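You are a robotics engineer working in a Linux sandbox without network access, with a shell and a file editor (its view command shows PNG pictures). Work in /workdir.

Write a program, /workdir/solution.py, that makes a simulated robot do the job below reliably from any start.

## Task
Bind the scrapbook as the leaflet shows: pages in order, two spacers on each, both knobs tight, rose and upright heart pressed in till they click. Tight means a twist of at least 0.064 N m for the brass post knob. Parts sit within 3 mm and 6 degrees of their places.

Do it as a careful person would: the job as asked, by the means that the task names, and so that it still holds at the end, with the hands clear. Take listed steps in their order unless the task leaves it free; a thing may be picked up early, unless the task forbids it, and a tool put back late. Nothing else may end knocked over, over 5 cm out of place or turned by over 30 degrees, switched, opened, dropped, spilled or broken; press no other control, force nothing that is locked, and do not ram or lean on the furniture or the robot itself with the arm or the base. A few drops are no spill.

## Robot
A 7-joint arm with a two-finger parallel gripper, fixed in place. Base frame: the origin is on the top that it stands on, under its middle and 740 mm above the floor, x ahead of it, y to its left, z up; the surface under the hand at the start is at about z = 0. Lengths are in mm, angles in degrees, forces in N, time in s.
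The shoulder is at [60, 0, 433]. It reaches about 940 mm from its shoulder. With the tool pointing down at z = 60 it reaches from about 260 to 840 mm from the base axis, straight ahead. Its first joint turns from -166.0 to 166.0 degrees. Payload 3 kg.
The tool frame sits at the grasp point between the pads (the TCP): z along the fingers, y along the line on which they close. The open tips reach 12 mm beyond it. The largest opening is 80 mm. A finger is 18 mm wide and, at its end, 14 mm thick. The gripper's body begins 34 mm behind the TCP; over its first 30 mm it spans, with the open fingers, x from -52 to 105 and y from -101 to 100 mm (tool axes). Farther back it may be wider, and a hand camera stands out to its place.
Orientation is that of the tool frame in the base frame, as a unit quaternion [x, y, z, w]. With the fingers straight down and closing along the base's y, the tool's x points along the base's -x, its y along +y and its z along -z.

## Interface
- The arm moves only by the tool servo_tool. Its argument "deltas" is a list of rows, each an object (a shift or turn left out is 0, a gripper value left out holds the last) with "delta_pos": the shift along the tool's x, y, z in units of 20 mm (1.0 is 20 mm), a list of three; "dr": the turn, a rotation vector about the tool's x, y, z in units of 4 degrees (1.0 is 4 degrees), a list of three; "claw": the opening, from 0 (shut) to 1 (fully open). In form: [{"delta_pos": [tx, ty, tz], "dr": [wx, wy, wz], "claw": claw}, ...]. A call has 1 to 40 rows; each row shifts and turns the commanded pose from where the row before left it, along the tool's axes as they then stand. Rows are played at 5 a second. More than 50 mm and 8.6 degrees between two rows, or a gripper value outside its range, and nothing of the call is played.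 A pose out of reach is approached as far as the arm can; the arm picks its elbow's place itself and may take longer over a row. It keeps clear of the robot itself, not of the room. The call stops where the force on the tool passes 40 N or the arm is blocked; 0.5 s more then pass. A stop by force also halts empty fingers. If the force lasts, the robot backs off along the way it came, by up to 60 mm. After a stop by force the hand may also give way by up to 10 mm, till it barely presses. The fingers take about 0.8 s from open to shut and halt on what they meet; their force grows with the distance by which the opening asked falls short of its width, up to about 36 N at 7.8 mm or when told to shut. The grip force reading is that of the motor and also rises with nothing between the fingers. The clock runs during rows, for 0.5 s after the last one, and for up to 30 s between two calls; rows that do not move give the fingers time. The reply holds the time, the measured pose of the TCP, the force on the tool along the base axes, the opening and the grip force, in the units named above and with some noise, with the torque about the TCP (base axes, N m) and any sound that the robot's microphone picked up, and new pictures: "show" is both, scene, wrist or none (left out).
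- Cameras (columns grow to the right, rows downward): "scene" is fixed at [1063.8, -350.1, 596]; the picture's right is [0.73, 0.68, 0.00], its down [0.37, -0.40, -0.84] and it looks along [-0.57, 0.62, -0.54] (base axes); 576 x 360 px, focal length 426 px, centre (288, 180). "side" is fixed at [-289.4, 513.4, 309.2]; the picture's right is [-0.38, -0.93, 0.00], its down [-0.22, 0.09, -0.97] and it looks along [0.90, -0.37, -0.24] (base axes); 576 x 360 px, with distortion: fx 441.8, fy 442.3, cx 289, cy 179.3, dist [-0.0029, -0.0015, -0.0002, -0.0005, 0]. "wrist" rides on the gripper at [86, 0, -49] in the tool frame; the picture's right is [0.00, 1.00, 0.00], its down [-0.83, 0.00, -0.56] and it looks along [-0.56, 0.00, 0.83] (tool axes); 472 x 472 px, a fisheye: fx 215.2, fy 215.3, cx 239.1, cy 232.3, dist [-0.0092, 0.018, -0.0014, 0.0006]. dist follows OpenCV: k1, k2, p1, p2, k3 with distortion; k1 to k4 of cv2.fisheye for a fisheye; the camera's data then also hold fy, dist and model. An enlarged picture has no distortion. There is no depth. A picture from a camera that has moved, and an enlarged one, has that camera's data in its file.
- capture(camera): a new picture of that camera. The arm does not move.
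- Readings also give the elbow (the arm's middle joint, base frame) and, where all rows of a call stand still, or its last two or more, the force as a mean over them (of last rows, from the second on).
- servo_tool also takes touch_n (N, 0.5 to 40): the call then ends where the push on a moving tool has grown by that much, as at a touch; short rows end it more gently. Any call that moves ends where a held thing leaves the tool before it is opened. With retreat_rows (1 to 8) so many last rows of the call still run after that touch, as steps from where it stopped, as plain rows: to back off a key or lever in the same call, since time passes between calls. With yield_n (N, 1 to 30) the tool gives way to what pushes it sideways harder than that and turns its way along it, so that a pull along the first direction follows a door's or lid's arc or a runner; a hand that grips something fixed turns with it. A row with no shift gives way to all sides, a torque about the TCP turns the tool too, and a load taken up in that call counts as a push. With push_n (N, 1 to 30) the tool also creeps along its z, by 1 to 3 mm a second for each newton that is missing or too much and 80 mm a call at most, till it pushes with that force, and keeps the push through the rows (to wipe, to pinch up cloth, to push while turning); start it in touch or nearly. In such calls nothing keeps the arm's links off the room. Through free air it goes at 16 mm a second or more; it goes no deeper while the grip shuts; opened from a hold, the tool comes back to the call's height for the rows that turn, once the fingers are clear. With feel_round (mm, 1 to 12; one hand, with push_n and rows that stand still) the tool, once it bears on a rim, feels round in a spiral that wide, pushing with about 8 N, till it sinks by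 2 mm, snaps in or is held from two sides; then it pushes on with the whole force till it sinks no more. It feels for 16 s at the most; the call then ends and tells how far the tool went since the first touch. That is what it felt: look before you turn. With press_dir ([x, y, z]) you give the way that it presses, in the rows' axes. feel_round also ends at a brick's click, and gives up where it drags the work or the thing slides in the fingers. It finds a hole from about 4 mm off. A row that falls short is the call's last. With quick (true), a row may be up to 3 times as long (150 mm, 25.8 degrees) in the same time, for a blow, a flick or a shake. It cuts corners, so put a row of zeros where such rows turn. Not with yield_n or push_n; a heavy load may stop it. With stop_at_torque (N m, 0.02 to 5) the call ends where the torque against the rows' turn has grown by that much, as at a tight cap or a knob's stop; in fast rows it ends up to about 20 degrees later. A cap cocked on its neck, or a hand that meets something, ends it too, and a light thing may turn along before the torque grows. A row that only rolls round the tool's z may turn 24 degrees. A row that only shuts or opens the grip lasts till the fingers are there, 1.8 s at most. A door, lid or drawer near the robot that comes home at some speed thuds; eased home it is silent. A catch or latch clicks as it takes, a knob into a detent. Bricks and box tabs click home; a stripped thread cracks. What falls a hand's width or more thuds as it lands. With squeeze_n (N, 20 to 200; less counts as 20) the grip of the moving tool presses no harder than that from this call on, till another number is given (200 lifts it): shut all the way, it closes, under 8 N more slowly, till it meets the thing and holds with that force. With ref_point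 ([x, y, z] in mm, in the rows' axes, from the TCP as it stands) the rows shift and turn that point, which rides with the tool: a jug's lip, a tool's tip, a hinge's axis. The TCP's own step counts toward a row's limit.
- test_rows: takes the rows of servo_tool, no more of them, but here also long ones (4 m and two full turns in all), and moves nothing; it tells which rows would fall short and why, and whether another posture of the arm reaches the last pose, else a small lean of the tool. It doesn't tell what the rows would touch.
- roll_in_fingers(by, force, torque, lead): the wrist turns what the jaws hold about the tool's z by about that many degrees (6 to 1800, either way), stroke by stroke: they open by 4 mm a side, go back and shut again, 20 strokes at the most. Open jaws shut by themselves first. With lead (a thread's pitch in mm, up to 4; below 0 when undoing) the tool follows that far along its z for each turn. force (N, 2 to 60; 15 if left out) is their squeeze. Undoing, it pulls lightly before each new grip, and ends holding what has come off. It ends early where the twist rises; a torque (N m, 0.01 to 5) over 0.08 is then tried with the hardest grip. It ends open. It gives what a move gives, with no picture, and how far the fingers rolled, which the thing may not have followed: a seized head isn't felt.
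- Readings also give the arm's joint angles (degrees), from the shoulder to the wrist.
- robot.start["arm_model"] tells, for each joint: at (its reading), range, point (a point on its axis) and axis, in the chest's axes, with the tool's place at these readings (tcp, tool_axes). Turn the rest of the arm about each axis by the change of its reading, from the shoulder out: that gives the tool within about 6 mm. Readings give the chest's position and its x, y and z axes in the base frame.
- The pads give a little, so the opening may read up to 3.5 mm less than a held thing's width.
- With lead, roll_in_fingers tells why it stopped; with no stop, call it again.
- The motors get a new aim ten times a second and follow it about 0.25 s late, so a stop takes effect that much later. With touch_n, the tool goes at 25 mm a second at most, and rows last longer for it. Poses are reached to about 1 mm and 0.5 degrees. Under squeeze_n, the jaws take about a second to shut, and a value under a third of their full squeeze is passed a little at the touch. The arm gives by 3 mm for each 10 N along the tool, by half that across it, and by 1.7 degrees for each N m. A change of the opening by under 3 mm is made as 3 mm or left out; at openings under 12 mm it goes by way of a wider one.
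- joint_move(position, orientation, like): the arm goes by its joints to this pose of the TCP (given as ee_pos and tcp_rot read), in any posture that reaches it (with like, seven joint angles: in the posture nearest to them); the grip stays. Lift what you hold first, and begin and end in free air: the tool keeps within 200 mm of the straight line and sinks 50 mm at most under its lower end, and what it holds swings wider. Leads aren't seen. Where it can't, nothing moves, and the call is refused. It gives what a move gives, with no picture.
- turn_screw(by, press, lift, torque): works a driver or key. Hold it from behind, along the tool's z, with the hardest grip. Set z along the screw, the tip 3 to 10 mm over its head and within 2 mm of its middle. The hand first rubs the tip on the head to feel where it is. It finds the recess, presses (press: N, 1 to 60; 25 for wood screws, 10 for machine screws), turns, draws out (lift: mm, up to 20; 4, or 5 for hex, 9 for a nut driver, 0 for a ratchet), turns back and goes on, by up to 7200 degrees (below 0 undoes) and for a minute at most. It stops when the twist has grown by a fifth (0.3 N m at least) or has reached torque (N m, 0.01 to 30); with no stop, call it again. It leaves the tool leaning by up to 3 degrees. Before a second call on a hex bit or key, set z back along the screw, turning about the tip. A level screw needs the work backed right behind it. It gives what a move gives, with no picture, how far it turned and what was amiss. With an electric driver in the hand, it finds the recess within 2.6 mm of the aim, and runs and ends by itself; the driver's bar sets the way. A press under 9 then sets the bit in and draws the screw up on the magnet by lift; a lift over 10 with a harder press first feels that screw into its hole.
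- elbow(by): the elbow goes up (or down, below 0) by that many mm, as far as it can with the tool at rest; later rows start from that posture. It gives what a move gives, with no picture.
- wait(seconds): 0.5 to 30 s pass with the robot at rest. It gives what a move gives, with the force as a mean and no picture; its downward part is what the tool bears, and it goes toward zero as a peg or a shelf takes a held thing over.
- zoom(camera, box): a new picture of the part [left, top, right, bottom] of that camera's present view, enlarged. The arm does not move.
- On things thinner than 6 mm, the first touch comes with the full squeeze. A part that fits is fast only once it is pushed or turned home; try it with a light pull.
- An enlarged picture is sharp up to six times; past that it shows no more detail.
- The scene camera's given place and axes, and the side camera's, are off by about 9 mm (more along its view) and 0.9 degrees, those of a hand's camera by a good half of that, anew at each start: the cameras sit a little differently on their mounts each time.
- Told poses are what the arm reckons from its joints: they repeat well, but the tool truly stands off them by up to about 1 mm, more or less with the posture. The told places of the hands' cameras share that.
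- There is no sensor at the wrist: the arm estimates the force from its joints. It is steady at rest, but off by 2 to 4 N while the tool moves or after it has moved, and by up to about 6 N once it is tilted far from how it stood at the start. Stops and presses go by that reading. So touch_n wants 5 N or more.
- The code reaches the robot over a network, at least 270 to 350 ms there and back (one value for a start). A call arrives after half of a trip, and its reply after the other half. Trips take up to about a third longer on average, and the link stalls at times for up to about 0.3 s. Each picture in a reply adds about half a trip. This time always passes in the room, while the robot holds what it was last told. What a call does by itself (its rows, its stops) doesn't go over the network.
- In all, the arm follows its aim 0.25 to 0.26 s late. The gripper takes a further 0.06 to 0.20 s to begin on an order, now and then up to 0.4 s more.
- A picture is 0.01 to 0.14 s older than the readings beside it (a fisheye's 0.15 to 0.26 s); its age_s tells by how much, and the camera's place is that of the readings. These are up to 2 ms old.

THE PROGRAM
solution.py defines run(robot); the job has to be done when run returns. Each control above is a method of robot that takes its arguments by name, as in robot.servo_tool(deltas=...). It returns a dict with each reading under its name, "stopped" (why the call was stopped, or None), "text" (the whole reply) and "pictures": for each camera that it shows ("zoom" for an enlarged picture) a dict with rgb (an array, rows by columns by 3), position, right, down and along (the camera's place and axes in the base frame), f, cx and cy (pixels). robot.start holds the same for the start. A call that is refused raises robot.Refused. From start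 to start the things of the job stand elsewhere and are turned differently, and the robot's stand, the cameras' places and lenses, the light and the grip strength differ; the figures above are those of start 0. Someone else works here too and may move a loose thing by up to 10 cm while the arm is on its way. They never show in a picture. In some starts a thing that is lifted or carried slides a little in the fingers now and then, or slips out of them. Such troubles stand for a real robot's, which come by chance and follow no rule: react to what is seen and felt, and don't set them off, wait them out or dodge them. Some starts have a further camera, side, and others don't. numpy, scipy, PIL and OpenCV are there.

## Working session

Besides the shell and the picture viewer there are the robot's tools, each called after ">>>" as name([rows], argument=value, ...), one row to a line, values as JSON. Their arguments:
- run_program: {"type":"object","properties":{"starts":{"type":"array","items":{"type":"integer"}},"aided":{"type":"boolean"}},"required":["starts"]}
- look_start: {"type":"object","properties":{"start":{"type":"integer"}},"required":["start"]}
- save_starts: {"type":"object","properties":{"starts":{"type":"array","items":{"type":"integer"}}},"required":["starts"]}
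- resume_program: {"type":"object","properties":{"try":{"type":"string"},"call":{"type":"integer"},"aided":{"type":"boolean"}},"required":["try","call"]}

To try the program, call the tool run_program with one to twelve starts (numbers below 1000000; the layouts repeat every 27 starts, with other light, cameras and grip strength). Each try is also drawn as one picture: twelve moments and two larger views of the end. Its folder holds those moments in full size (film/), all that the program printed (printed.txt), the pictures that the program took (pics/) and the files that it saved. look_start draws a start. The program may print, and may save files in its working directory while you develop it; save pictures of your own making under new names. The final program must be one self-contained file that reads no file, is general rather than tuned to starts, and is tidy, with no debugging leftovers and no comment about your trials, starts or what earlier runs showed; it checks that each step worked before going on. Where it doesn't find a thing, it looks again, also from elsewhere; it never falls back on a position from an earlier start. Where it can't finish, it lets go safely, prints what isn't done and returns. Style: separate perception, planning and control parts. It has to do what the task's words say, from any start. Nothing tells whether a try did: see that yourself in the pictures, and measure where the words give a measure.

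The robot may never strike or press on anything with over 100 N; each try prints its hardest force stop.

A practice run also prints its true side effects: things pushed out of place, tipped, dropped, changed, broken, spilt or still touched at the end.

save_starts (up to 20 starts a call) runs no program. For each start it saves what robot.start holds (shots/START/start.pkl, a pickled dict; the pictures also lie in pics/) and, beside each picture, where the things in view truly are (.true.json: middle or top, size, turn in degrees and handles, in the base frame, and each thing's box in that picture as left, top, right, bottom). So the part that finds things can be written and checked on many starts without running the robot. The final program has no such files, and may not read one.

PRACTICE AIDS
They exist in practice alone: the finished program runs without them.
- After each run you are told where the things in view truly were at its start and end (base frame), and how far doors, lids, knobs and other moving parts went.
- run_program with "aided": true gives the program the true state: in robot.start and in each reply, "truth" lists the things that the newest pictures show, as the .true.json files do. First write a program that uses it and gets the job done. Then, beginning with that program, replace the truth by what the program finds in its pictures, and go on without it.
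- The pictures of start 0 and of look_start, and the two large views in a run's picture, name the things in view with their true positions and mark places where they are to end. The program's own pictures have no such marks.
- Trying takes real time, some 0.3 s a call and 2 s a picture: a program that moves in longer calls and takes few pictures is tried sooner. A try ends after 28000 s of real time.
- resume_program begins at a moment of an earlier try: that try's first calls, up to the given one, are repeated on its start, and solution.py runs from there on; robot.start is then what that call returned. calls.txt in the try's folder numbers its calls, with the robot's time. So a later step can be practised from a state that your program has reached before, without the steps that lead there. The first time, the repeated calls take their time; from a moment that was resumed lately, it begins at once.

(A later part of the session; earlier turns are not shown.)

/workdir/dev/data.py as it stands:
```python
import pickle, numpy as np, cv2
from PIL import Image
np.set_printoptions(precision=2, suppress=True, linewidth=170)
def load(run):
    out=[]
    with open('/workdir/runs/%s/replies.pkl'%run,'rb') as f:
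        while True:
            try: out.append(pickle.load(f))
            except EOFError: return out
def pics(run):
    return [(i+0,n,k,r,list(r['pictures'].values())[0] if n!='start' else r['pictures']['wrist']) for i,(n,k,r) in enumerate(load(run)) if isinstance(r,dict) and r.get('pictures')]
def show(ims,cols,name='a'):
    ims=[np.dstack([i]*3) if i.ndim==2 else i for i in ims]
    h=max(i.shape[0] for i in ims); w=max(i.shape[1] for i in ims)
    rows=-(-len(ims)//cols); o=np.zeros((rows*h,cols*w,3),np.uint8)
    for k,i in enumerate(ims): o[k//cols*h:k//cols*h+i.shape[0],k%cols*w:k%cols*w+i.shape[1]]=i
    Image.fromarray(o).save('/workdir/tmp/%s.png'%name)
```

```bash
cd /workdir; sed -n 1,290p src/h_job.py
```

```text
# ======================================================================================
# The job
# ======================================================================================

MOST_TRIES = 16
KNOB_TORQUE = 0.14
PRESS_FORCES = {HEART: (12, 17, 22, 27, 32), ROSE: (10, 14, 18, 22)}


class Worker:
    """Looks about, and picks up, carries and puts down parts."""

    def __init__(self, robot):
        self.arm = Arm(robot)
        self.scene = self.room = None
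        self.held = self.hold = None  # the kind of part in the fingers, and the hand's pose on it
        self.surveys = 0
        self.adrift = None  # the kind of a part that may have come to lie on the book or on a sheet

    def update_room(self):
        self.room = Room(self.scene)

    def moving_points(self, opening=None):
        widths = (self.arm.width, self.arm.width if opening is None else opening)
        points = hand_points(4 * int(min(widths) // 4), 4 * int(max(widths) // 4 + 1))
        return points if self.held is None else np.vstack([points, carried_points(self.held, self.hold)])

    def run_along(self, poses, opening=None):
        if not self.arm.follow(poses, opening):
            raise Trouble(self.arm.reading['stopped'] or 'a move fell short')

    def travel(self, goals, opening=None):
        """Goes to the first of some poses that the arm can get to."""
        goals = list(itertools.islice(goals, 6))
        for unwound in (False, True):
            for goal in goals:
                poses = route(self.room, self.arm.aim, goal, self.moving_points(opening))
                if self.arm.reaches(poses):
                    return self.run_along(poses, opening)
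            if goals and not unwound:
                self.unwind()
        raise Trouble('a place is out of reach')

    def unwind(self):
        """Takes the arm to an easy posture, high over the table."""
        around = bearing(self.scene.book[:3, 3] - SHOULDER)
        easy = pose(hand_axes(around + 230), SHOULDER + spin(UP, around) @ (440, 0, -130))
        self.arm.lift(max(10, easy[2, 3] - self.arm.aim[2, 3]))
        if not self.arm.follow(swing(self.arm.aim, easy)) or self.held is None:
            self.arm.jump(easy)

    def look(self, point, radius, slant, distance, heading=None, pitch=0, unlike=None, opening=None):
        """Goes where the camera sees a point and takes a picture; an enlarged one, given a radius."""
        heading = heading_of(self.arm.aim) if heading is None else heading
        self.travel(viewpoints(self.room, point, slant, distance, heading, pitch, unlike), opening)
        return self.arm.capture() if radius is None else self.arm.zoom(point, radius)

    def find_board(self):
        """Searches the table for the book from high up."""
        for around in (bearing(self.arm.aim[:3, 3] - SHOULDER), 0, 45, -45, 80, -80, 20, -20):
            top = raised(self.arm.aim, max(0, 360 - self.arm.aim[2, 3]))
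            high = pose(hand_axes(around + 180, 30), SHOULDER + spin(UP, around) @ (415, 0, 17))
            if not self.arm.follow(line(self.arm.aim, top, 40, 8) + swing(top, high), FULL_OPENING):
                self.arm.jump(high)
            book = find_book(self.arm.capture())
            if book is not None:
                book, score = sharpen_book(book, self.arm.zoom(apply(book, (48, 0, 0)), 170))
                if score > 0.45 and self.measure_book(book):
                    return
        raise Trouble('the book was not found')

    def measure_book(self, book):
        """Views the book from all round, to learn just where it is and how the camera is mounted."""
        self.scene, views = Scene(book), []
        self.update_room()
        around = bearing(book[:3, 3] - SHOULDER)
        for twist, slant, pitch, distance in ((130, 20, 0, 190), (180, 8, 0, 170), (225, 30, 25, 190),
                                              (270, 34, 0, 200), (320, 15, 0, 170)):
            views.append(self.look(apply(book, (44, 0, 10)), 88, slant, distance, around + twist, pitch))
            if len(views) == 1:
                book, _ = sharpen_book(book, views[0])
                drop = MAT_TOP - book[2, 3]
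                book = level_pose(book[:3, 3] + drop * UP, yaw(book))
                self.arm.mount.error = self.arm.mount.error @ pose(at=drop * views[0].camera[2, :3])
            book = calibrate(self.arm.mount, BOOK_SHAPE, book, views, (7, 5, 4, 3, 2, 1.5))
        book = calibrate(self.arm.mount, BOOK_SHAPE, book, views, (1.5, 1, 1, 0.7, 0.7))
        self.scene = Scene(level_pose(book[:3, 3], yaw(book)))
        self.update_room()
        return min(agreement(BOOK_SHAPE, book, [view]) for view in views) > 0.4

    def survey(self):
        """Looks over the whole board for the loose parts; each time from other places than the last."""
        book, near = self.scene.book, self.surveys % 2
        self.surveys += 1
        places = ([(-260, 120), (-200, -90), (40, -90), (40, 140), (330, 120), (300, -90)] if near
                  else [(-210, 40), (40, 40), (290, 40)])
        points = [apply(book, (x, y, 0)) for x, y in places]
        if level_distance(points[-1], self.arm.aim[:3, 3]) < level_distance(points[0], self.arm.aim[:3, 3]):
            points.reverse()
        views = []
        for point in points:
            radius = level_distance(point, SHOULDER)
            point[:2] = (SHOULDER + (point - SHOULDER) * np.clip(radius, 360, 700) / radius)[:2]
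            views.append(self.look(point, None, 22, 260 if near else 320, yaw(book) - 90, 15,
                                   opening=FULL_OPENING))
        self.scene.take_stock(views)
        self.update_room()

    def room_without(self, thing):
        self.scene.loose.remove(thing)
        room = Room(self.scene)
        self.scene.loose.append(thing)
        return room

    def look_twice(self, point, large, heading=None, pitch=0):
        """Close views of a small or a large thing, one from above and one at a slant."""
        radius, slant, distance = (80, 33, 158) if large else (52, 40, 134)
        above = self.look(point, None if large else radius + 6, 4, distance + 10, heading, max(pitch, 0),
                          opening=FULL_OPENING)
        return [above, self.look(point, radius, slant, distance, None, pitch, above.eye)]

    def examine(self, thing, seat):
        """Looks at a part closely; gives the parts that are really there, and the views."""
        kind, point = thing.kind, thing.middle
        heading, pitch = heading_of(self.arm.aim) + 40 * (self.surveys % 3 - 1), 0
        if not thing.rough:
            for pick in itertools.islice(plan_picks(self.room_without(thing), thing, seat, self.arm.aim), 1):
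                heading, pitch = heading_of(pick.grasp), round(pitch_of(pick.grasp))
        views = self.look_twice(point, kind.sheet, heading, pitch)
        self.scene.identify(thing, views)
        self.update_room()
        found = [other for other in self.scene.loose if level_distance(other.middle, point) < 30]
        if not found and (not thing.rough or thing.strength > 1.7):
            raise Trouble(f'a {kind.name} is not where it was')
        return sorted(found, key=lambda other: level_distance(other.middle, point)), views

    def find(self, kind, seat):
        """A part of a kind, known closely, and the views that show it; one on top of others first."""
        def urgency(thing):
            return thing.middle[2] > MAT_TOP + 5.5 and not thing.rough, thing.strength or 1.9

        for _ in range(8):
            likely = [thing for thing in self.scene.loose if thing.tries == 0 and
                      (thing.kind is kind or thing.rough and thing.kind.cue == kind.cue)]
            if not likely:
                break
            found, views = self.examine(max(likely, key=urgency), seat)
            for thing in found:
                if thing.kind is kind and not thing.rough and thing.tries == 0:
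                    return thing, views
        self.adrift = kind
        raise Trouble(f'no {kind.name} was found')

    def search_piles(self, kind):
        """Looks for a part that may have fallen on the book, or on a sheet that is still loose."""
        scene = self.scene
        if not kind.sheet:
            for base in [scene.top_sheet] + [thing for thing in scene.loose if thing.kind.sheet]:
                views, start = [], heading_of(self.arm.aim)
                for turn in (0, 100, -100):
                    views.append(self.look(apply(base.place, (48, 0, 4)), 80, 33, 158, start + turn,
                                           unlike=views[-1].eye if views else None, opening=FULL_OPENING))
                if base in scene.loose:
                    base.place = fit(base.kind.shape, base.place, views, (6, 4, 3, *FINE))
                if scene.search_sheet(base, kind, views):
                    break
        elif all(thing.kind is not kind for thing in scene.loose):
            point = apply(scene.book, (48, 0, 40))
            above = self.look(point, 170, 6, 240, opening=FULL_OPENING)
            views = [above, self.look(point, 170, 35, 230, unlike=above.eye)]
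            place = find_fallen_sheet(kind, scene.book, views)
            scene.loose += [] if place is None else [Thing(kind, place)]
        self.update_room()

    def fetch(self, kind, seat):
        """Takes a part in a sure hold and tells so, or else moves it to where that is easier."""
        thing, views = self.find(kind, seat)
        room = self.room_without(thing)
        pick = self.choose_pick(room, thing, seat)
        if kind.sheet and (pick is None or pick.cost > 7) and self.drag(room, thing):
            self.survey()
            return False
        if pick is None:
            thing.tries += 1
            raise Trouble(f'no way was found to take the {kind.name}')
        self.pick_up(room, thing, views, pick)
        if pick.hold.makeshift:
            self.put_down()
        return not pick.hold.makeshift

    def choose_pick(self, room, thing, seat):
        """The best way to pick a part up that the arm can go through with, or None."""
        start = self.arm.aim
        for pick in plan_picks(room, thing, seat, start):
            over, there = raised(pick.grasp, 50), raised(pick.drop, 50)
            onward = [pick.grasp, over, *swing(over, there)[::2], there, pick.drop]
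            if self.arm.reaches([*swing(start, over)[::2], over, *onward]):
                return pick
        return None

    def drag(self, room, thing):
        """Draws a sheet into easier reach with the shut fingers; tells whether there was a way."""
        for hand, way in plan_drags(room, thing, self.arm.aim):
            hover = hover_over(self.room, hand, hand_points(0, 0), 40)
            if self.arm.reaches([*swing(self.arm.aim, hover), hand, shifted(hand, way)]):
                self.travel([hover], 0)
                self.arm.lower(raised(hand, -18), 6, slow=26, pace=2)
                pressing = raised(self.arm.aim, -2.5)
                self.arm.follow([pressing, *line(pressing, shifted(pressing, way), 6, 4)])
                self.arm.lift(30)
                return True
        return False

    def pick_up(self, room, thing, views, pick):
        """Takes a part, after a last look from right above it."""
        kind = thing.kind
        opening = min(FULL_OPENING, pick.hold.width + 2 * FINGER_GAP)
        hover = hover_over(self.room, pick.grasp, hand_points(pick.hold.width, opening), 40)
        grasp, (distance, turn) = pick.grasp, apart(hover, self.arm.aim)
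        self.travel([hover], opening)
        if distance > 30 or turn > 10:
            views = [*views, self.arm.zoom(thing.middle, 80 if kind.sheet else 35)]
            place = fit(kind.shape, thing.place, views[-1:], FINE, springs((1, 1, 0.1), 0.3), thing.place)
            if agreement(kind.shape, place, views[-1:]) < 0.25:
                raise Trouble(f'the {kind.name} is not where it was')
            grasp, thing.place = place @ np.linalg.inv(thing.place) @ grasp, place
        self.close_on(kind, grasp, pick.hold.width, pick.hold.makeshift)
        self.scene.loose.remove(thing)
        self.room, self.held, self.hold = room, kind, centred(kind, thing.place, self.arm.hand)
        if kind.sheet:
            self.ease_on_posts(thing.place)
        top = hover_over(room, self.arm.aim, self.moving_points(), 25)
        if not self.arm.lift(top[2, 3] - self.arm.aim[2, 3]):
            raise Trouble(f'the {kind.name} was not lifted')
        if not pick.hold.makeshift or self.arm.width < 5:
            self.check_hold()

    def ease_on_posts(self, place):
        """Turns a held sheet level if it hangs on a post, where it would jam and lift the book."""
        hole = self.scene.threaded_hole(place)
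        if hole is not None:
            hanging, level = pose(at=hole), pose(turn_between(place[:3, 2], UP), hole)
            grip = np.linalg.inv(hanging) @ self.arm.aim
            self.run_along([step @ grip for step in line(hanging, level, 5, 2, turn=0)])

    def close_on(self, kind, grasp, width, makeshift=False):
        """Goes down over a part and shuts the fingers on it."""
        above = raised(grasp, 12 if kind is not ROSE else 18)
        if not (self.arm.reach(above, 0.6) and self.arm.reach(grasp, 0.6, slow=20)):
            raise Trouble(f'the fingers met something on their way to the {kind.name}')
        self.arm.set_opening(0, squeeze_n=20 if makeshift else kind.squeeze)
        if not (5 if makeshift else width - 6) < self.arm.width < width + 3:
            self.arm.set_opening(width + 2 * FINGER_GAP)
            raise Trouble(f'the fingers did not close on the {kind.name}')

    def check_hold(self):
        """Sees how the held part sits in the fingers now."""
        if self.arm.width < 5:
            raise Trouble(f'the {self.held.name} has slipped out')
        middle = apply(self.arm.hand @ np.linalg.inv(self.hold), self.held.middle)
        view = self.arm.zoom(middle, 70 if self.held.sheet else self.held.radius + 14)
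        hold, score = measure_hold(self.held, self.hold, view)
        if score < 0.45:
            raise Trouble(f'the {self.held.name} is not seen well in the fingers')
        change, self.hold = apart(hold, self.hold), hold
        return change

    def let_go(self):
        """Opens the fingers a little and draws them up."""
        self.arm.set_opening(min(FULL_OPENING, self.arm.width + 2 * FINGER_GAP + 2))
        self.held = None
        self.arm.lift(25)

    def put_down(self):
        """Lays the held part on a free spot, the usual way up as far as the hand can turn it."""
        kind, hold = self.held, self.hold
        rests = varied(rest_stances(self.room, kind, hold, self.arm.aim), lambda rest: rest[1:])
        for _, rest in itertools.islice(rests, 20):
            hover = hover_over(self.room, rest, self.moving_points(), 20)
            if self.arm.reaches([*swing(self.arm.aim, hover), rest]):
                self.travel([hover])
                self.arm.lower(rest, 6, slow=15)
                place = self.arm.hand @ np.linalg.inv(hold)
                self.let_go()
                self.scene.loose.append(Thing(kind, place, None if kind.sheet else 3.0))
                return self.update_room()
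        raise Trouble(f'there is no free spot for the {kind.name}')
```

```bash
cd /workdir; sed -n 290,545p src/h_job.py; sed -n 150,172p src/e_find.py; cat dev/rec.py dev/build.sh dev/ed.py dev/v.sh
```

```text
    def recover(self):
        """Frees the hand and takes stock anew."""
        self.arm.lift(30)
        if self.held is not None and self.arm.width < 5:
            self.adrift, self.held = self.held, None
        if self.held is not None:
            self.put_down()
        self.survey()
        if self.adrift is not None:
            self.search_piles(self.adrift)


class Binder(Worker):
    """Does the leaflet's steps, and sees that each is done before it goes on."""

    def __init__(self, robot):
        super().__init__(robot)
        self.step, self.misses = None, 0
        self.delivered = False  # the step's part was let go on its post or in its socket
        self.fast = False  # it was felt to go tight, or heard to click

    @property
    def seat(self):
        return self.scene.seat(self.step)

    def do(self, step):
        self.step, self.misses, self.adrift, self.delivered, self.fast = step, 0, None, False, False
        upset = False
        for _ in range(MOST_TRIES):
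            try:
                if upset:
                    self.recover()
                    self.check_stack()
                if self.advance(self.delivered or upset and self.adrift is not None):
                    return
                upset = False
            except Trouble as trouble:
                print(f'{step.name}: {trouble}')
                upset = True
        raise Trouble('too many tries')

    def advance(self, may_be_there):
        """Does what the step needs next; tells whether the step was seen to be done."""
        kind = self.step.kind
        place = self.inspect() if may_be_there else None
        if place is None and self.delivered:
            self.delivered = False
            raise Trouble(f'the {kind.name} is not seen in its place')
        if place is None:
            self.deliver()
            return False
        self.scene.forget_near(apply(place, kind.middle))
        self.update_room()
        if is_home(kind, place, self.seat) and (self.fast or kind.sheet or kind is SPACER):
            self.scene.built.append(Thing(kind, place if kind is ROSE else self.seat))
            self.update_room()
            return True
        self.drive_home(Thing(kind, place))
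        return False

    def deliver(self):
        """Fetches a part and puts it on the book, or else puts it down to take it in a better way."""
        kind = self.step.kind
        if kind in CHARMS and not self.delivered:
            self.scene.sight_cover(self.look_twice(self.scene.top_sheet.middle, True), 1.5)
        if not self.fetch(kind, self.seat):
            return
        self.delivered = self.fast = self.arm.clicked = False
        misses = self.misses
        while self.misses < misses + 3 and (drop := self.hover_over_seat()) is not None:
            if (self.thread if kind.sheet else self.insert)(drop):
                self.delivered, self.adrift, self.fast = True, kind, kind in CHARMS and self.arm.clicked
                return self.tighten() if kind is KNOB else self.let_go()
            self.misses += 1
            self.arm.lift(max(5, self.entry(drop)[2, 3] + 8 - self.arm.aim[2, 3]))
        self.put_down()
        if self.misses > misses:
            self.check_stack()

    def check_stack(self):
        """Measures the posts anew; if the back cover has left its jig, carries it back by a post."""
        scene, book = self.scene, self.scene.book
        for _ in range(0 if self.step.kind in CHARMS or scene.book_is_covered() else 3):
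            place = scene.sight_stack(self.look_twice(apply(scene.top_sheet.place, (36, 0, 20)), True))
            if place is None or np.less(apart(place, book), (0.7, 1.0)).all():
                return
            if tilt(place) < 1.5 and place[2, 3] < book[2, 3] + 2:
                scene.move_book(level_pose((*place[:2, 3], book[2, 3]), yaw(place)))
                return self.update_room()
            holds = [pose(hand_axes(turn), (0, y, POST_TOP - 3)) for turn in (90, 270) for _, y in POST_SIDES]
            hold = min(holds, key=lambda one: strain(book @ one))
            self.travel([raised(place @ hold, 40)], 24)
            self.close_on(BACK_COVER, place @ hold, 8)
            self.run_along(line(self.arm.aim, raised(book @ hold, 8), 2, 1))
            self.arm.lower(book @ hold, 6, pace=1.5)
            self.let_go()

    def entry(self, drop):
        """The hand's pose at which the held part is about to meet its post or socket."""
        seated = drop @ np.linalg.inv(self.hold)
        mouth = self.seat[2, 3] if self.held in CHARMS else self.scene.book[2, 3] + POST_TOP
        return raised(drop, mouth - apply(seated, self.held.points)[:, 2].min())

    def hover_over_seat(self):
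        """Brings the held part over its seat; gives the pose to lower it to, or None if there is none."""
        looked = False
        for _ in range(4):
            for _, drop in seat_stances(self.room, self.held, self.hold, self.seat, self.arm.aim)[:6]:
                hover = hover_over(self.room, self.entry(drop), self.moving_points(), 8)
                if self.arm.reaches([*swing(self.arm.aim, hover), drop]):
                    break
            else:
                return None
            if looked and np.less(apart(hover, self.arm.aim), (12, 12)).all():
                return drop
            self.travel([hover])
            if self.held in CHARMS:
                self.scene.sight_cover([self.arm.zoom(self.scene.top_sheet.middle, 70)], 0.4)
            self.check_hold()
            looked = True
        return None

    def approach(self, drop):
        """Goes to just above where the held part meets its post or socket; gives that meeting pose."""
        entry = self.entry(drop)
        if not self.arm.reach(raised(entry, 3)):
            raise Trouble(f'the {self.held.name} met something on its way to the book')
        return entry

    def thread(self, drop):
        """Lowers the held sheet on to the posts; tells whether it went down.

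        Later attempts aim a little long or short, where the camera is least sure.
        """
        drop = shifted(drop, (0, 0, 1, -1)[self.misses % 4] * spin(UP, heading_of(drop))[:, 0])
        entry = self.approach(drop)
        self.arm.lower(raised(entry, -8), 8, slow=12, pace=2)
        shift, swing_angle = self.check_hold()
        if shift > 2.5 or swing_angle > 2 or self.arm.hand[2, 3] > entry[2, 3] - 6:
            return False
        self.arm.lower(raised(drop, -0.5), 10, slow=5, pace=2)
        return self.arm.hand[2, 3] < drop[2, 3] + 4.5

    def insert(self, drop):
        """Lowers a small part on to its post, or its pin into the socket; tells whether it went in.

        Later attempts feel round for the way.
        """
        kind, entry = self.held, self.approach(drop)
        way = entry[2, 3] - drop[2, 3]
        if kind in CHARMS:
            drop = raised(entry, -min(5.0, way))
        enough = entry[2, 3] - {SPACER: 6.0, KNOB: 0.6}.get(kind, min(2.6, way - 0.8))
        self.arm.lower(drop, 5 if kind in CHARMS else 6, slow=60, pace=2.5 if kind is SPACER else 1.3)
        if self.misses > 0 and self.arm.hand[2, 3] > enough:
            self.arm.push(8, feel_round=3)
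            if kind not in CHARMS:
                self.arm.lower(raised(self.arm.aim, drop[2, 3] - self.arm.aim[2, 3]), 6, slow=60)
        return self.arm.hand[2, 3] < enough

    def tighten(self):
        """Screws the knob between the fingers down till it is tight."""
        self.held = None
        self.fast = any(self.arm.roll(1800, KNOB_TORQUE) for _ in range(5))
        self.arm.lift(25)

    def inspect(self):
        """Looks for the step's part at its seat; gives its pose there, or None."""
        kind, middle = self.step.kind, apply(self.seat, self.step.kind.middle)
        if kind in CHARMS:
            views = self.look_twice(middle, False)
            place, _ = find_on_seat(kind, self.seat, views)
            return place if is_there(kind, place, views) else None
        radius, distance = (80, 150) if kind.sheet else (kind.radius + 16, 128)
        for turn, pitch in ((0, round(pitch_of(self.arm.aim))), (70, 0), (-140, 15)):
            view = self.look(middle, radius, 38, distance, heading_of(self.arm.aim) + turn, pitch)
            place, score = find_on_seat(kind, self.seat, [view])
            if score > (0.45 if kind is SPACER else 0.56):
                if not kind.sheet or sheet_by_colour(place, [view]) is kind:
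                    return place
        return None

    def drive_home(self, thing):
        """Sees to a part that is on its post or in its socket, but not yet as it should be."""
        kind, askew = thing.kind, wrap(yaw(self.seat) - yaw(thing.place))
        self.delivered = True
        if kind is KNOB:
            self.straddle(thing, 6)
            if self.fast:  # it went tight before it was down, so it starts afresh
                self.arm.roll(-900, 2 * KNOB_TORQUE)
            self.tighten()
        elif kind is HEART and abs(askew) > 3:
            self.straddle(thing, 10)
            self.arm.set_opening(0, squeeze_n=kind.squeeze)
            about = pose(at=thing.place[:3, 3])
            straight = about @ pose(spin(UP, askew)) @ np.linalg.inv(about) @ self.arm.aim
            self.arm.follow(line(self.arm.aim, straight, 5, 2))
            self.arm.settle(straight)
            self.let_go()
        elif kind in CHARMS:
            self.press(thing)
        else:
            self.scene.loose.append(thing)
            self.update_room()
            self.delivered = False

    def straddle(self, thing, depth):
        """Brings the open fingers straight down on both sides of a part on the book."""
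        turns = range(0, 360, 15) if thing.kind.round else thing.kind.headings[:2]
        middle = thing.middle if thing.kind is HEART else thing.place[:3, 3]
        hands = [pose(hand_axes(yaw(thing.place) + turn), middle + depth * UP) for turn in turns]
        self.travel((raised(hand, 30) for _, hand in stances(self.room, hands, 25, self.arm.aim)), 34)
        if not self.arm.reach(raised(self.arm.aim, -30), slow=16):
            raise Trouble(f'the fingers met something on their way to the {thing.kind.name}')

    def press(self, thing):
        """Presses the heart or the rose into its socket with the shut fingers, till it clicks."""
        top = apply(thing.place, (0, 0, thing.kind.points[:, 2].max()))
        hands = [pose(hand_axes(yaw(self.seat) + turn), top + TIP * UP) for turn in range(0, 360, 15)]
        self.travel((raised(hand, 25) for _, hand in stances(self.room, hands, 0, self.arm.aim)), 0)
        self.arm.lower(raised(self.arm.aim, -32), 5, slow=12, pace=1.2)
        for force in PRESS_FORCES[thing.kind]:
            if not self.arm.clicked:
                self.arm.push(force)
        self.fast = self.arm.clicked
        self.arm.lift(25)

    def withdraw(self):
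        """Puts down whatever is in the fingers and takes the hand clear."""
        self.arm.lift(30)
        if self.held is not None and self.arm.width > 5:
            try:
                self.put_down()
            except Trouble:
                self.arm.lower(raised(self.arm.aim, -self.arm.aim[2, 3]), 6, slow=0)
                self.let_go()
        self.arm.lift(max(10, 220 - self.arm.aim[2, 3]))


def run(robot):
    binder, steps = Binder(robot), leaflet_steps()
    try:
        binder.find_board()
        binder.survey()
        while steps:
            binder.do(steps[0])
            steps.pop(0)
        print('The scrapbook is bound.')
    except (Trouble, robot.Refused) as trouble:
        print(f'Stopped: {trouble}. Not done: {", ".join(step.name for step in steps)}.')
    binder.withdraw()
    plans = [Plan([view], frame, (x0 + 1, x1 - 1), (y0 + 1, y1 - 1), 0.7) for view in views]
    frees = [plan.seen & ~plan.shadow(solids, view.eye, 2) for plan, view in zip(plans, views)]
    total, pairs = 0, 0
    for a, b in itertools.combinations(range(len(views)), 2):
        free = np.float32(frees[a] & frees[b])
        change = (plans[a].tones - plans[b].tones) * free[..., None]
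        sheen = cv2.GaussianBlur(change, (0, 0), 12) / (cv2.GaussianBlur(free, (0, 0), 12)[..., None] + 1e-6)
        total += cv2.morphologyEx(np.linalg.norm(change - sheen, axis=2) * free, cv2.MORPH_OPEN, disc(1))
        pairs += free
    strength = cv2.GaussianBlur(np.minimum(total / np.maximum(pairs, 1), 0.4), (0, 0), 7)
    peaks = np.argwhere((strength > 0.17) & (strength == cv2.dilate(strength, disc(12))))
    peaks = sorted(peaks, key=lambda peak: -strength[tuple(peak)])
    return [plans[0].point(column, row) for row, column in peaks[:4]]


def resting_poses(kind, leans, eye, point, floors):
    """Ways in which a small part could lie on one of the floors, behind a spot seen from the eye."""
    for lean, towards in leans:
        tipped = spin(spin(UP, towards) @ Y, lean)
        for turn, floor in itertools.product(range(0, 360, 30), floors):
            axes = spin(UP, turn) @ tipped
            middle = at_height(point, eye, floor - ((kind.points - kind.middle) @ axes[2]).min())
            if kind in (SPACER, KNOB) and lean % 180 == 0:  # turning changes nothing: try beside it


# ---- development wrapper
import pickle as _pickle, time as _time, sys as _sys, traceback as _tb
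_LOG = [None]
def say(*a):
    print(*a, file=_LOG[0] or _sys.stdout, flush=True)
class Recorder:
    def __init__(self, robot):
        self._r, self.start, self.Refused = robot, robot.start, robot.Refused
        self._f = open('replies.pkl', 'wb'); _LOG[0] = open('log.txt', 'w'); self._n = 0; self._t0 = _time.time()
        _pickle.dump(('start', {}, robot.start), self._f)
    def __getattr__(self, name):
        def call(**k):
            self._n += 1
            short = ' '.join('%s=%s' % (a, len(b) if a == 'deltas' else np.round(b, 2).tolist() if isinstance(b, list) else b) for a, b in k.items() if a != 'camera')
            try:
                r = getattr(self._r, name)(**k)
            except self.Refused as e:
                _pickle.dump((name, k, str(e)), self._f); say('  #%d' % self._n, name, short, 'REFUSED', e); raise
            _pickle.dump((name, k, r), self._f); self._f.flush()
            keep = [l for l in r['text'].split('\n') if not l.startswith(('chest', 'elbow', 'tcp_rot', 'joints allow', 'torque', 'grasp_f', 'truth', 'picture'))]
            text = ' ; '.join(keep).replace('ee_pos: ', '').replace('wrist_force: ', 'F').replace('joint angles: ', 'q').replace('width: ', 'w').replace('time: ', 't')
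            say('  #%d w%d' % (self._n, _time.time() - self._t0), name.replace('servo_tool', 'go'), short, text[:420])
            return r
        return call
def _b(p):
    return 'None' if p is None else '%s t%.1f y%.1f' % (np.round(p[:3, 3], 1).tolist(), tilt(p), yaw(p))
def _h(p):
    return 'None' if p is None else '%s h%.0f p%.0f tw%.0f' % (np.round(p[:3, 3], 1).tolist(), heading_of(p), pitch_of(p), twist_of(p))
def _inhand(h):
    p = np.linalg.inv(h)
    return 'part at %s z-axis %s' % (np.round(p[:3, 3], 2).tolist(), np.round(np.degrees(np.arcsin(np.clip(p[:2, 2], -1, 1))), 1).tolist())
def _spy(owner, name, after=None, before=None):
    f = owner[name] if isinstance(owner, dict) else getattr(owner, name)
    def g(*a, **k):
        if before: say('>', name, before(*a, **k))
        t = _time.process_time(); r = f(*a, **k); t = _time.process_time() - t
        if after: say('<', name, after(r, *a, **k), '(%.1fs)' % t if t > 1 else '')
        return r
    if isinstance(owner, dict): owner[name] = g
    else: setattr(owner, name, g)
_G = globals()
_spy(_G, 'find_book', lambda r, *a: _b(r))
_spy(_G, 'sharpen_book', lambda r, *a: '%s %.2f' % (_b(r[0]), r[1]))
_spy(Worker, 'measure_book', lambda r, s, b: '%s %s mount %s %s' % (r, _b(s.scene.book), np.round(s.arm.mount.error[:3, 3], 2), np.round(Rotation.from_matrix(s.arm.mount.error[:3, :3]).as_rotvec(degrees=True), 2)))
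_spy(Scene, 'take_stock', lambda r, s, v: 'leaflet %s ' % _b(np.linalg.inv(s.book) @ s.leaflet) + '; '.join('%s %s %s' % (t.kind.name, np.round(t.middle).astype(int).tolist(), '%.1f' % t.strength if t.rough else 't%.0f' % tilt(t.place)) for t in s.loose))
_spy(_G, 'recognise', lambda r, *a: '%s %s' % (r[0].name, _b(r[1])))
_spy(_G, 'is_there', lambda r, k, p, V: '%s %s %s %s' % (r, k.name, _b(p), [round(agreement(k.shape, p, [v]), 2) for v in V]))
_spy(Worker, 'choose_pick', lambda r, *a: 'None' if r is None else 'MAKESHIFT ' * r.hold.makeshift + 'cost %.1f w%d %s grasp %s drop %s' % (r.cost, r.hold.width, _inhand(r.hold.matrix), _h(r.grasp), _h(r.drop)))
_spy(_G, 'measure_hold', lambda r, k, e, v: '%s %.2f (expected %s) turn %.1f' % (_inhand(r[0]), r[1], _inhand(e), apart(r[0], e)[1]))
_spy(_G, 'find_on_seat', lambda r, k, s, v: '%s %.2f' % (_b(np.linalg.inv(s) @ r[0]), r[1]))
for _n in ('insert', 'thread'): _spy(Binder, _n, lambda r, s, d: '%s depth %.1f left %.1f' % (r, s.entry(d)[2, 3] - s.arm.hand[2, 3], s.arm.hand[2, 3] - d[2, 3]), lambda s, d: _h(d))
_spy(Scene, 'sight_cover', lambda r, s, v, p: '%s %.2f' % (_b(np.linalg.inv(s.book) @ s.top_sheet.place), agreement(COVER_SHAPE, s.top_sheet.place, v)))
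_spy(_G, 'spot_by_parallax', lambda r, *a: np.round(r).tolist())
_spy(_G, 'find_fallen_sheet', lambda r, *a: _b(r))
def _snap(s, st):
    pack = lambda T: [(t.kind.name, t.place, t.strength, t.tries) for t in T]
    n = s.arm.robot._n
    _pickle.dump(dict(step=st.name, book=s.scene.book, leaflet=s.scene.leaflet, loose=pack(s.scene.loose), built=pack(s.scene.built), error=s.arm.mount.error, aim=s.arm.aim, offset=s.arm.offset, lens=s.arm.mount.lens, surveys=s.surveys), open('state_%d.pkl' % n, 'wb'))
    return '======== %s (call %d)' % (st.name, n)
_spy(Binder, 'do', None, _snap)
for _n in ('press', 'straddle'): _spy(Binder, _n, None, lambda *a: '')
for _n in ('survey', 'recover', 'put_down', 'unwind', 'drag'): _spy(Worker, _n, None, lambda *a: '')
_print = print
def print(*a, **k):
    if 'file' not in k: _print('!!', *a, file=_LOG[0] or _sys.stdout, flush=True)
    if _LOG[0] or 'file' in k: _print(*a, **k)
def resumed(robot, path):
    d = _pickle.load(open(path, 'rb')); K = {k.name: k for k in SHEETS + SMALL_PARTS + [BACK_COVER]}
    start = dict(robot.start); start['pictures'] = {'wrist': d['lens']}; robot.start = start
    w = Binder(robot); w.arm.aim, w.arm.offset, w.arm.mount.error, w.surveys = d['aim'], d['offset'], d['error'], d['surveys']
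    w.scene = S = Scene(d['book']); S.leaflet = d['leaflet']
    for name in ('loose', 'built'):
        for k, p, s, t in [q for q in d[name] if q[0] != 'back cover']:
            getattr(S, name).append(Thing(K[k], p, s)); getattr(S, name)[-1].tries = t
    w.update_room(); steps = leaflet_steps()
    return w, steps[[s.name for s in steps].index(d['step']):]
_run = run
def run(robot):
    robot = Recorder(robot)
    try:
        _run(robot)
    except Exception:
        say(_tb.format_exc()); raise
    say('END')
_spy(Scene, 'sight_stack', lambda r, s, v: _b(None if r is None else np.linalg.inv(s.book) @ r))
_spy(Scene, 'threaded_hole', lambda r, s, p: str(r))
#!/bin/bash
cd /workdir; cat src/*.py > tmp/all.py; if [ "$1" = final ]; then cp tmp/all.py solution.py; else cat tmp/all.py dev/rec.py $1 > solution.py; fi; python -m pyflakes solution.py 2>/dev/null; python -c "import ast;ast.parse(open('solution.py').read())"; wc -l solution.py
def sub(name, old, new, count=1):
    import glob
    path=glob.glob('/workdir/src/%s_*.py'%name)[0] if len(name)==1 else name
    s=open(path).read(); assert old in s, (path, old); open(path,'w').write(s.replace(old,new,count))
def between(name, first, last, new):
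    import glob
    path=glob.glob('/workdir/src/%s_*.py'%name)[0] if len(name)==1 else name
    s=open(path).read(); a=s.index(first); b=s.index(last,a+1) if last else len(s); open(path,'w').write(s[:a]+new+s[b:])
#!/bin/bash
# v.sh run from-pattern lines [all]
awk -v p="$2" 'index($0,p){f=1} f' /workdir/runs/$1/log.txt | grep -v "test_rows.*every row\|zoom box\|capture\|^< recognise" | sed 's/; mean force[^;]*//; s/ ; q\[[^;]*//; s/ w[0-9]* / /; s/deltas=/n/; s/the force on the tool changed by as much as was asked.*/TOUCH/; s/part at //g; s/z-axis //g' | if [ -z "$4" ]; then grep -v "^  #[0-9]* go [^;]*;[^;]*;[^;]*; w[0-9. ]*$\|is_there False"; else cat; fi | cut -c1-${W:-210} | head -${3:-40}
```

```bash
cd /workdir; cat dev/lib.py dev/u28.py; ls runs | tail -12; ls shots | head -60 | tr '\n' ' '; W=230 dev/v.sh 026_start25 "#1 " 40 all
```

```text
import sys,glob,os
sys.path.insert(0,'/workdir/dev')
from data import *
_src=''.join(open(f).read() for f in sorted(glob.glob('/workdir/src/*.py')))
open('/workdir/tmp/all.py','w').write(_src)
exec(compile(_src,'/workdir/tmp/all.py','exec'))
def rgb(t):
    l,g,r=np.moveaxis(t,-1,0); R=l+(g+2*r)/3
    return np.clip(np.exp(np.stack([R,R-r,R-r-g],-1))-14,0,255).astype(np.uint8)
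def views_of(run):
    L=load(run); m=Mount(L[0][2]['pictures']['wrist']); out=[]; w=80
    for i,(n,k,r) in enumerate(L):
        if not isinstance(r,dict): continue
        w=r.get('width',w)
        if n!='start' and r.get('pictures'):
            v=View(list(r['pictures'].values())[0],m,w); v.n=i; v.reply=r; out.append(v)
    return m,out,L

def old(name,m):
    d=pickle.load(open('/workdir/runs/%s.pkl'%name,'rb')); v=View(d['pic'],m,d['st'].get('width',80)); v.truth=d.get('truth'); return v
def mount4():
    m=Mount(pickle.load(open('/workdir/shots/4/start.pkl','rb'))['pictures']['wrist'])
    m.error=pose(Rotation.from_rotvec([0.5,0.19,-0.03],degrees=True).as_matrix(),[-0.5,-1.75,8.3]); return m
def draw(view,shape,place,scale=1,im=None,colour=(0,255,255),text=None):
    im=cv2.resize(view.lens['rgb'],None,fx=scale,fy=scale,interpolation=cv2.INTER_CUBIC) if im is None else im
    P=apply(place,shape.edges_seen_from(apply(np.linalg.inv(place),view.eye))[:,:3]); P=P[view.sees(P)]
    for u,v in view.pixels(P)*scale:
        cv2.circle(im,(int(u*16-8),int(v*16-8)),12,colour,-1,cv2.LINE_AA,4)
    if text: cv2.putText(im,text,(3,14),0,.45,(255,255,0))
    return im
def brief(p):
    return '%s tilt %.1f yaw %.1f'%(np.round(p[:3,3],1),tilt(p),yaw(p))
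def family_report(fam,P,V,reach=1.0):
  for n,rows in fam.items():
    sh=rows if isinstance(rows,Shape) else Shape([rows])
    Ps=P if isinstance(P,list) else [P]*len(V)
    fs=[find_edges(sh,p,v,reach) for p,v in zip(Ps,V)]
    f=np.vstack(fs); ac=np.vstack([a[:,3:6]@p[:3,:3] for a,p in zip(fs,Ps)])
    out=[]
    for name,sel in (('+x',ac[:,0]>0),('-x',ac[:,0]<0),('+y',ac[:,1]>0),('-y',ac[:,1]<0)):
        out.append(sel*ac[:,0 if 'x' in name else 1])
    A=np.c_[np.array(out).T,ac[:,2]]
    st=solve(A,f[:,6],f[:,7],0.2,np.eye(5)*1,np.zeros(5)); r=f[:,6]-A@st
    print('%8s'%n,'d(+x,-x,+y,-y,z)',st,'res',np.median(abs(r)).round(2),'distinct',f[:,7].mean().round(2))
import json
def truth_of(start):
    out={}
    for f in sorted(glob.glob('/workdir/shots/%d/pics/*.true.json'%start)):
        d=json.load(open(f)); d=d['things'] if isinstance(d,dict) and 'things' in d else d
        for t in d:
            if 'centre' in t: out[(t['name'],tuple(t['centre']))]=t
    return list(out.values())
def tri(V,px):
    A=np.zeros((3,3)); b=np.zeros(3)
    for v,p in zip(V,px):
        if p is None: continue
        r=v.rays(p); M=np.eye(3)-np.outer(r,r); A+=M; b+=M@v.eye
    return np.linalg.solve(A,b)
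def flat(v,frame,xr,yr,res=20,grid=2,gain=True):
    xs,ys=np.meshgrid(np.arange(*xr,1/res),np.arange(yr[1],yr[0],-1/res))
    im=rgb(v.tones_at(apply(frame,np.dstack([xs,ys,0*xs]))))
    if gain: im=np.clip((im/255.)**0.7*300,0,255).astype(np.uint8)
    for x in np.arange(np.ceil(xr[0]/grid)*grid,xr[1],grid):
        cv2.putText(im,'%g'%x,(int((x-xr[0])*res),10),0,.35,(0,255,255))
        for y in np.arange(np.ceil(yr[0]/grid)*grid,yr[1],grid):
            cv2.circle(im,(int((x-xr[0])*res),int((yr[1]-y)*res)),1,(0,255,255),-1); cv2.putText(im,'%g'%y,(0,int((yr[1]-y)*res)),0,.35,(0,255,255))
    return im
import re
KINDS={k.name:k for k in SHEETS+SMALL_PARTS+[BACK_COVER]}
def state_of(run,n=None):
    fs=sorted(glob.glob('/workdir/runs/%s/state_*.pkl'%run),key=lambda f:int(f.split('_')[-1][:-4]))
    fs=[f for f in fs if n is None or int(f.split('_')[-1][:-4])<=n]
    d=pickle.load(open(fs[-1],'rb')); S=Scene(d['book']); S.leaflet=d['leaflet']
    def un(T):
        out=[]
        for k,p,s,t in T: out.append(Thing(KINDS[k],p,s)); out[-1].tries=t
        return out
    S.loose,S.built=un(d['loose']),S.built+un([q for q in d['built'] if q[0]!='back cover']); return S,d
_cache={}
def view_at(run,n):
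    """the picture of call n"""
    if run not in _cache:
        _cache.clear(); L=load(run); m=Mount(state_of(run)[1]['lens']); m.error=state_of(run)[1]['error']; _cache[run]=L,m
    L,m=_cache[run]
    w=[r['width'] for _,_,r in L[:n+1] if isinstance(r,dict) and 'width' in r][-1]
    v=View(list(L[n][2]['pictures'].values())[-1],m,w); v.n=n; return v
def events(run,prefix):
    """(line, numbers of the picture calls before it, step)"""
    out=[]; P=[]; step=''
    for l in open('/workdir/runs/%s/log.txt'%run):
        m=re.match(r'  #(\d+) w\d+ (zoom|capture)',l)
        if m: P.append(int(m.group(1)))
        if '======== ' in l: step=l.split('======== ')[1].split(' (')[0]
        if l.startswith(prefix): out.append((l.strip(),P[-8:],step))
    return out
def bright(im,scale=1,g=0.6):
    im=cv2.resize(im,None,fx=scale,fy=scale,interpolation=cv2.INTER_CUBIC)/255.; im=np.clip(im,0,1)**g
    return np.clip(im/np.percentile(im,99.5)*255,0,255).astype(np.uint8)
def held_place(line,v,group='expected'):
    m=re.match(r'< measure_hold part at (\[.*?\]) z-axis (\[.*?\]) ([\d.]+) \(expected part at (\[.*?\]) z-axis (\[.*?\])\)',line)
    a,za,s,b,zb=map(eval,m.groups())
    if group=='expected': a,za=b,zb
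    z=np.sin(np.radians(za)); z=np.r_[z,-np.sqrt(1-z@z)]
    return v.hand@pose(turn_between(-UP,z)@np.diag([1.,-1,-1]),a)
from lib import *
seen={}
for r in sorted(glob.glob('/workdir/runs/0[12]*_start*')):
    n=int(r.split('start')[1])%27
    if glob.glob(r+'/state_*') and int(os.path.basename(r)[:3])>=14 and n not in seen: seen[n]=os.path.basename(r)
books={25:level_pose((144,-422,11),-90),26:level_pose((522,94,11),0)}
seen[25],seen[26]='026_start25','026_start26'
for n in sorted(seen):
    f=open('/workdir/runs/%s/replies.pkl'%seen[n],'rb'); st=pickle.load(f)[2]
    book=books[n] if n in books else state_of(seen[n])[0].book; inv=np.linalg.inv(book); h=hand_pose(st)
    books[n]=book
    print(n,seen[n],'tcp',np.round(h[:3,3]),'b%.0f r%.0f h%.0f p%.0f'%(bearing(h[:3,3]-SHOULDER),level_distance(h[:3,3],SHOULDER),heading_of(h),pitch_of(h)),'| book',np.round(book[:2,3]),'yaw %.0f b%.0f'%(yaw(book),bearing(book[:3,3]-SHOULDER)),'| tcp in book',np.round(apply(inv,h[:3,3])[:2]),'shoulder in book',np.round(apply(inv,SHOULDER)[:2]),list(st['pictures']))
pickle.dump(books,open('/workdir/tmp/books.pkl','wb'))
024_start35
024_start37
024_start38
024_start40
025_start20
025_start21
025_start22
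025_start64
026_start23
026_start24
026_start25
026_start26
0 1 10 11 12 13 14 15 16 17 18 19 2 3 4 5 6 7 8 9   #1 go n16 t3.9 ; [66.7, -414.7, 450.4] ; F[0.4, -2.0, -0.6] ; w80.0
< find_book None (2.5s)
  #3 go n19 t10.8 ; [442.5, -158.3, 449.8] ; F[0.2, -0.9, -1.1] ; w80.0; the wrist leant on something, up to 26 N ; stops so far: 1, the hardest at 40 N ; stopped in row 16: the force on the tool passed its limit at 40 N (the read
  #4 joint_move position=[475.1, 0.33, 450.24] orientation=[0.0, 0.97, 0.0, -0.26] t12.0 ; [443.2, -157.2, 449.3] ; F[1.3, -0.5, -2.4] ; w80.0; the wrist leant on something, up to 40 N ; hardest press of base, trunk or arm so far:
< find_book [245.0, 385.0, 11.0] t0.0 y0.0 (2.7s)
< sharpen_book [257.1, 436.9, 33.6] t0.9 y1.9 0.21 (1.1s)
  #7 go n16 t18.3 ; [443.4, -155.0, 449.3] ; F[1.7, -1.7, -3.0] ; w80.0; the wrist leant on something, up to 30 N ; hardest press of base, trunk or arm so far: 34 N ; stops so far: 3, the hardest at 40 N ; stopped in row 3: the ar
  #8 joint_move position=[353.84, 293.25, 449.95] orientation=[-0.37, 0.89, -0.1, -0.24] t19.5 ; [443.1, -152.4, 449.6] ; F[2.0, -1.5, -1.2] ; w80.0; the wrist leant on something, up to 39 N ; hardest press of base, trunk or arm s
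< find_book [245.0, 385.0, 11.0] t0.0 y0.0 (3.5s)
< sharpen_book [257.4, 429.7, 36.0] t1.9 y2.0 0.20 (1.0s)
  #11 go n7 t27.3 ; [354.2, -293.4, 450.6] ; F[1.1, -1.8, -1.7] ; w80.0; the wrist leant on something, up to 8 N ; hardest press of base, trunk or arm so far: 39 N ; stops so far: 4, the hardest at 40 N
< find_book None (2.5s)
  #13 go n24 t33.4 ; [430.7, -158.5, 450.2] ; F[1.5, 0.0, -2.5] ; w80.0; the wrist leant on something, up to 44 N ; hardest press of base, trunk or arm so far: 41 N ; stops so far: 5, the hardest at 40 N ; stopped in row 7: the ar
  #14 joint_move position=[132.36, 408.78, 450.55] orientation=[-0.62, 0.74, -0.17, -0.2] t34.7 ; [442.5, -117.6, 457.3] ; F[2.0, -1.5, -0.7] ; w80.0; the wrist leant on something, up to 49 N ; hardest press of base, trunk or arm 
< find_book [245.0, 385.0, 11.0] t0.0 y0.0 (2.9s)
< sharpen_book [109.6, 354.7, 13.9] t1.2 y91.2 0.19 (1.0s)
  #17 go n15 t43.6 ; [130.4, -407.5, 451.2] ; F[1.4, -1.8, -1.8] ; w80.0; the wrist leant on something, up to 13 N ; hardest press of base, trunk or arm so far: 41 N ; stops so far: 6, the hardest at 40 N
< find_book None (3.6s)
  #19 go n21 t51.2 ; [442.8, -156.9, 450.9] ; F[2.5, 0.6, -1.3] ; w80.0; the wrist leant on something, up to 40 N ; hardest press of base, trunk or arm so far: 41 N ; stops so far: 7, the hardest at 40 N ; stopped in row 14: the a
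  #20 joint_move position=[450.0, 141.93, 450.2] orientation=[-0.17, 0.95, -0.04, -0.25] t52.4 ; [442.6, -155.4, 451.0] ; F[2.2, -1.0, -0.9] ; w80.0; the wrist leant on something, up to 18 N ; hardest press of base, trunk or arm s
< find_book [245.0, 385.0, 11.0] t0.0 y0.0 (2.9s)
< sharpen_book [257.4, 422.0, 35.1] t0.2 y2.7 0.18 
  #23 go n3 t58.6 ; [443.2, -153.6, 451.1] ; F[2.6, -0.9, -2.1] ; w80.0; the wrist leant on something, up to 57 N ; hardest press of base, trunk or arm so far: 56 N ; stops so far: 9, the hardest at 40 N ; stopped in row 3: the ar
  #24 joint_move position=[450.32, -142.13, 449.98] orientation=[0.17, 0.95, 0.04, -0.25] t59.8 ; [443.2, -153.7, 451.1] ; F[2.4, -1.3, -1.0] ; w80.0; the wrist leant on something, up to 43 N ; hardest press of base, trunk or arm 
< find_book [245.0, 385.0, 11.0] t0.0 y0.0 (2.4s)
< sharpen_book [257.7, 429.7, 37.3] t1.8 y2.3 0.20 
!! Stopped: the book was not found. Not done: pink page, upper spacer on the pink page, lower spacer on the pink page, green page, upper spacer on the green page, lower spacer on the green page, yellow page, upper spacer on the ye
  #27 go n5 t65.8 ; [442.9, -153.2, 461.0] ; F[2.2, -0.8, -1.6] ; w80.0; the wrist leant on something, up to 34 N ; hardest press of base, trunk or arm so far: 56 N ; stops so far: 11, the hardest at 40 N ; stopped in row 4: the a
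  #28 go n4 t67.4 ; [442.9, -153.5, 470.6] ; F[-0.2, -1.7, -2.2] ; w80.0; hardest press of base, trunk or arm so far: 56 N ; stops so far: 11, the hardest at 40 N
END
```

```bash
cd /workdir/dev; python u28.py 2>&1 | tail -30
```

```text
0 014_start0 tcp [269. 464. 249.] b66 r509 h180 p0 | book [422. 195.] yaw -0 b28 | tcp in book [-152.  269.] shoulder in book [-362. -195.] ['scene', 'wrist', 'side']
1 018_start1 tcp [444. 255. 332.] b34 r461 h180 p0 | book [471. 145.] yaw 0 b19 | tcp in book [-27. 110.] shoulder in book [-411. -145.] ['scene', 'wrist', 'side']
2 018_start2 tcp [269. 397. 327.] b62 r449 h180 p0 | book [547. 201.] yaw -135 b22 | tcp in book [  57. -335.] shoulder in book [ 486. -202.] ['scene', 'wrist', 'side']
3 018_start3 tcp [459. 157. 319.] b21 r429 h180 p0 | book [522.  94.] yaw 0 b11 | tcp in book [-62.  63.] shoulder in book [-462.  -93.] ['scene', 'wrist', 'side']
4 019_start4 tcp [ 448. -184.  280.] b-25 r430 h180 p0 | book [522. 195.] yaw 0 b23 | tcp in book [ -74. -378.] shoulder in book [-462. -194.] ['scene', 'wrist', 'side']
5 019_start5 tcp [ 120. -486.  344.] b-83 r490 h-180 p0 | book [ 528. -245.] yaw -180 b-28 | tcp in book [408. 240.] shoulder in book [ 468. -246.] ['scene', 'wrist', 'side']
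6 014_start6 tcp [353. 314. 260.] b47 r430 h180 p0 | book [303. 436.] yaw 45 b61 | tcp in book [ -51. -121.] shoulder in book [-480. -135.] ['scene', 'wrist', 'side']
7 019_start7 tcp [370. 314. 278.] b45 r441 h180 p0 | book [422. 244.] yaw -0 b34 | tcp in book [-52.  69.] shoulder in book [-362. -244.] ['scene', 'wrist', 'side']
8 019_start8 tcp [508. 235. 307.] b28 r506 h180 p0 | book [547. 201.] yaw -135 b22 | tcp in book [  3. -52.] shoulder in book [ 486. -202.] ['scene', 'wrist', 'side']
9 018_start9 tcp [496. -76. 296.] b-10 r443 h-180 p-0 | book [423. 145.] yaw 0 b22 | tcp in book [  73. -221.] shoulder in book [-363. -144.] ['scene', 'wrist', 'side']
10 020_start10 tcp [263. 444. 280.] b65 r489 h180 p0 | book [522. 195.] yaw -0 b23 | tcp in book [-260.  249.] shoulder in book [-461. -196.] ['scene', 'wrist', 'side']
11 020_start11 tcp [466. 311. 290.] b37 r511 h180 p0 | book [421. 195.] yaw 0 b28 | tcp in book [ 44. 116.] shoulder in book [-361. -195.] ['scene', 'wrist', 'side']
12 014_start12 tcp [388. 333. 332.] b46 r467 h180 p0 | book [547. 200.] yaw -135 b22 | tcp in book [  19. -207.] shoulder in book [ 486. -203.] ['scene', 'wrist', 'side']
13 014_start13 tcp [154. 418. 337.] b77 r428 h180 p0 | book [423. 245.] yaw 0 b34 | tcp in book [-269.  172.] shoulder in book [-363. -245.] ['scene', 'wrist', 'side']
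14 021_start14 tcp [511.  88. 311.] b11 r460 h180 p0 | book [472. 145.] yaw 0 b19 | tcp in book [ 39. -57.] shoulder in book [-413. -144.] ['scene', 'wrist', 'side']
15 021_start15 tcp [338. 347. 278.] b51 r445 h180 p-0 | book [547. 200.] yaw -135 b22 | tcp in book [  43. -252.] shoulder in book [ 485. -203.] ['scene', 'wrist', 'side']
16 021_start16 tcp [359. 327. 292.] b48 r443 h180 p0 | book [548. 200.] yaw -135 b22 | tcp in book [  43. -224.] shoulder in book [ 486. -204.] ['scene', 'wrist', 'side']
17 020_start17 tcp [550. 106. 262.] b12 r501 h180 p0 | book [424. 194.] yaw -0 b28 | tcp in book [126. -88.] shoulder in book [-363. -195.] ['scene', 'wrist', 'side']
18 021_start18 tcp [ 376. -395.  311.] b-51 r506 h180 p0 | book [ 245. -422.] yaw -90 b-66 | tcp in book [-27. 131.] shoulder in book [-422. -185.] ['scene', 'wrist', 'side']
19 020_start19 tcp [505. 241. 294.] b28 r506 h180 p0 | book [472. 246.] yaw 0 b31 | tcp in book [34. -5.] shoulder in book [-412. -246.] ['scene', 'wrist', 'side']
20 025_start20 tcp [245. 399. 356.] b65 r440 h180 p0 | book [473. 245.] yaw 0 b31 | tcp in book [-227.  154.] shoulder in book [-413. -245.] ['scene', 'wrist', 'side']
21 025_start21 tcp [ 444. -194.  269.] b-27 r430 h180 p0 | book [471.  94.] yaw -0 b13 | tcp in book [ -25. -288.] shoulder in book [-410.  -97.] ['scene', 'wrist', 'side']
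22 025_start22 tcp [ 442. -200.  289.] b-28 r431 h-180 p-0 | book [ 194. -423.] yaw -90 b-72 | tcp in book [-222.  249.] shoulder in book [-423. -133.] ['scene', 'wrist', 'side']
23 026_start23 tcp [ 487. -175.  279.] b-22 r462 h180 p0 | book [472. 145.] yaw 0 b19 | tcp in book [  15. -320.] shoulder in book [-412. -144.] ['scene', 'wrist', 'side']
24 026_start24 tcp [ 507. -237.  251.] b-28 r506 h180 p0 | book [471. 145.] yaw 1 b19 | tcp in book [  30. -383.] shoulder in book [-413. -139.] ['scene', 'wrist', 'side']
25 026_start25 tcp [  69. -540.  256.] b-89 r540 h180 p0 | book [ 144. -422.] yaw -90 b-79 | tcp in book [118. -75.] shoulder in book [-422.  -84.] ['scene', 'wrist', 'side']
26 026_start26 tcp [456. 314. 268.] b38 r505 h180 p0 | book [522.  94.] yaw 0 b12 | tcp in book [-66. 220.] shoulder in book [-462.  -94.] ['scene', 'wrist', 'side']
```

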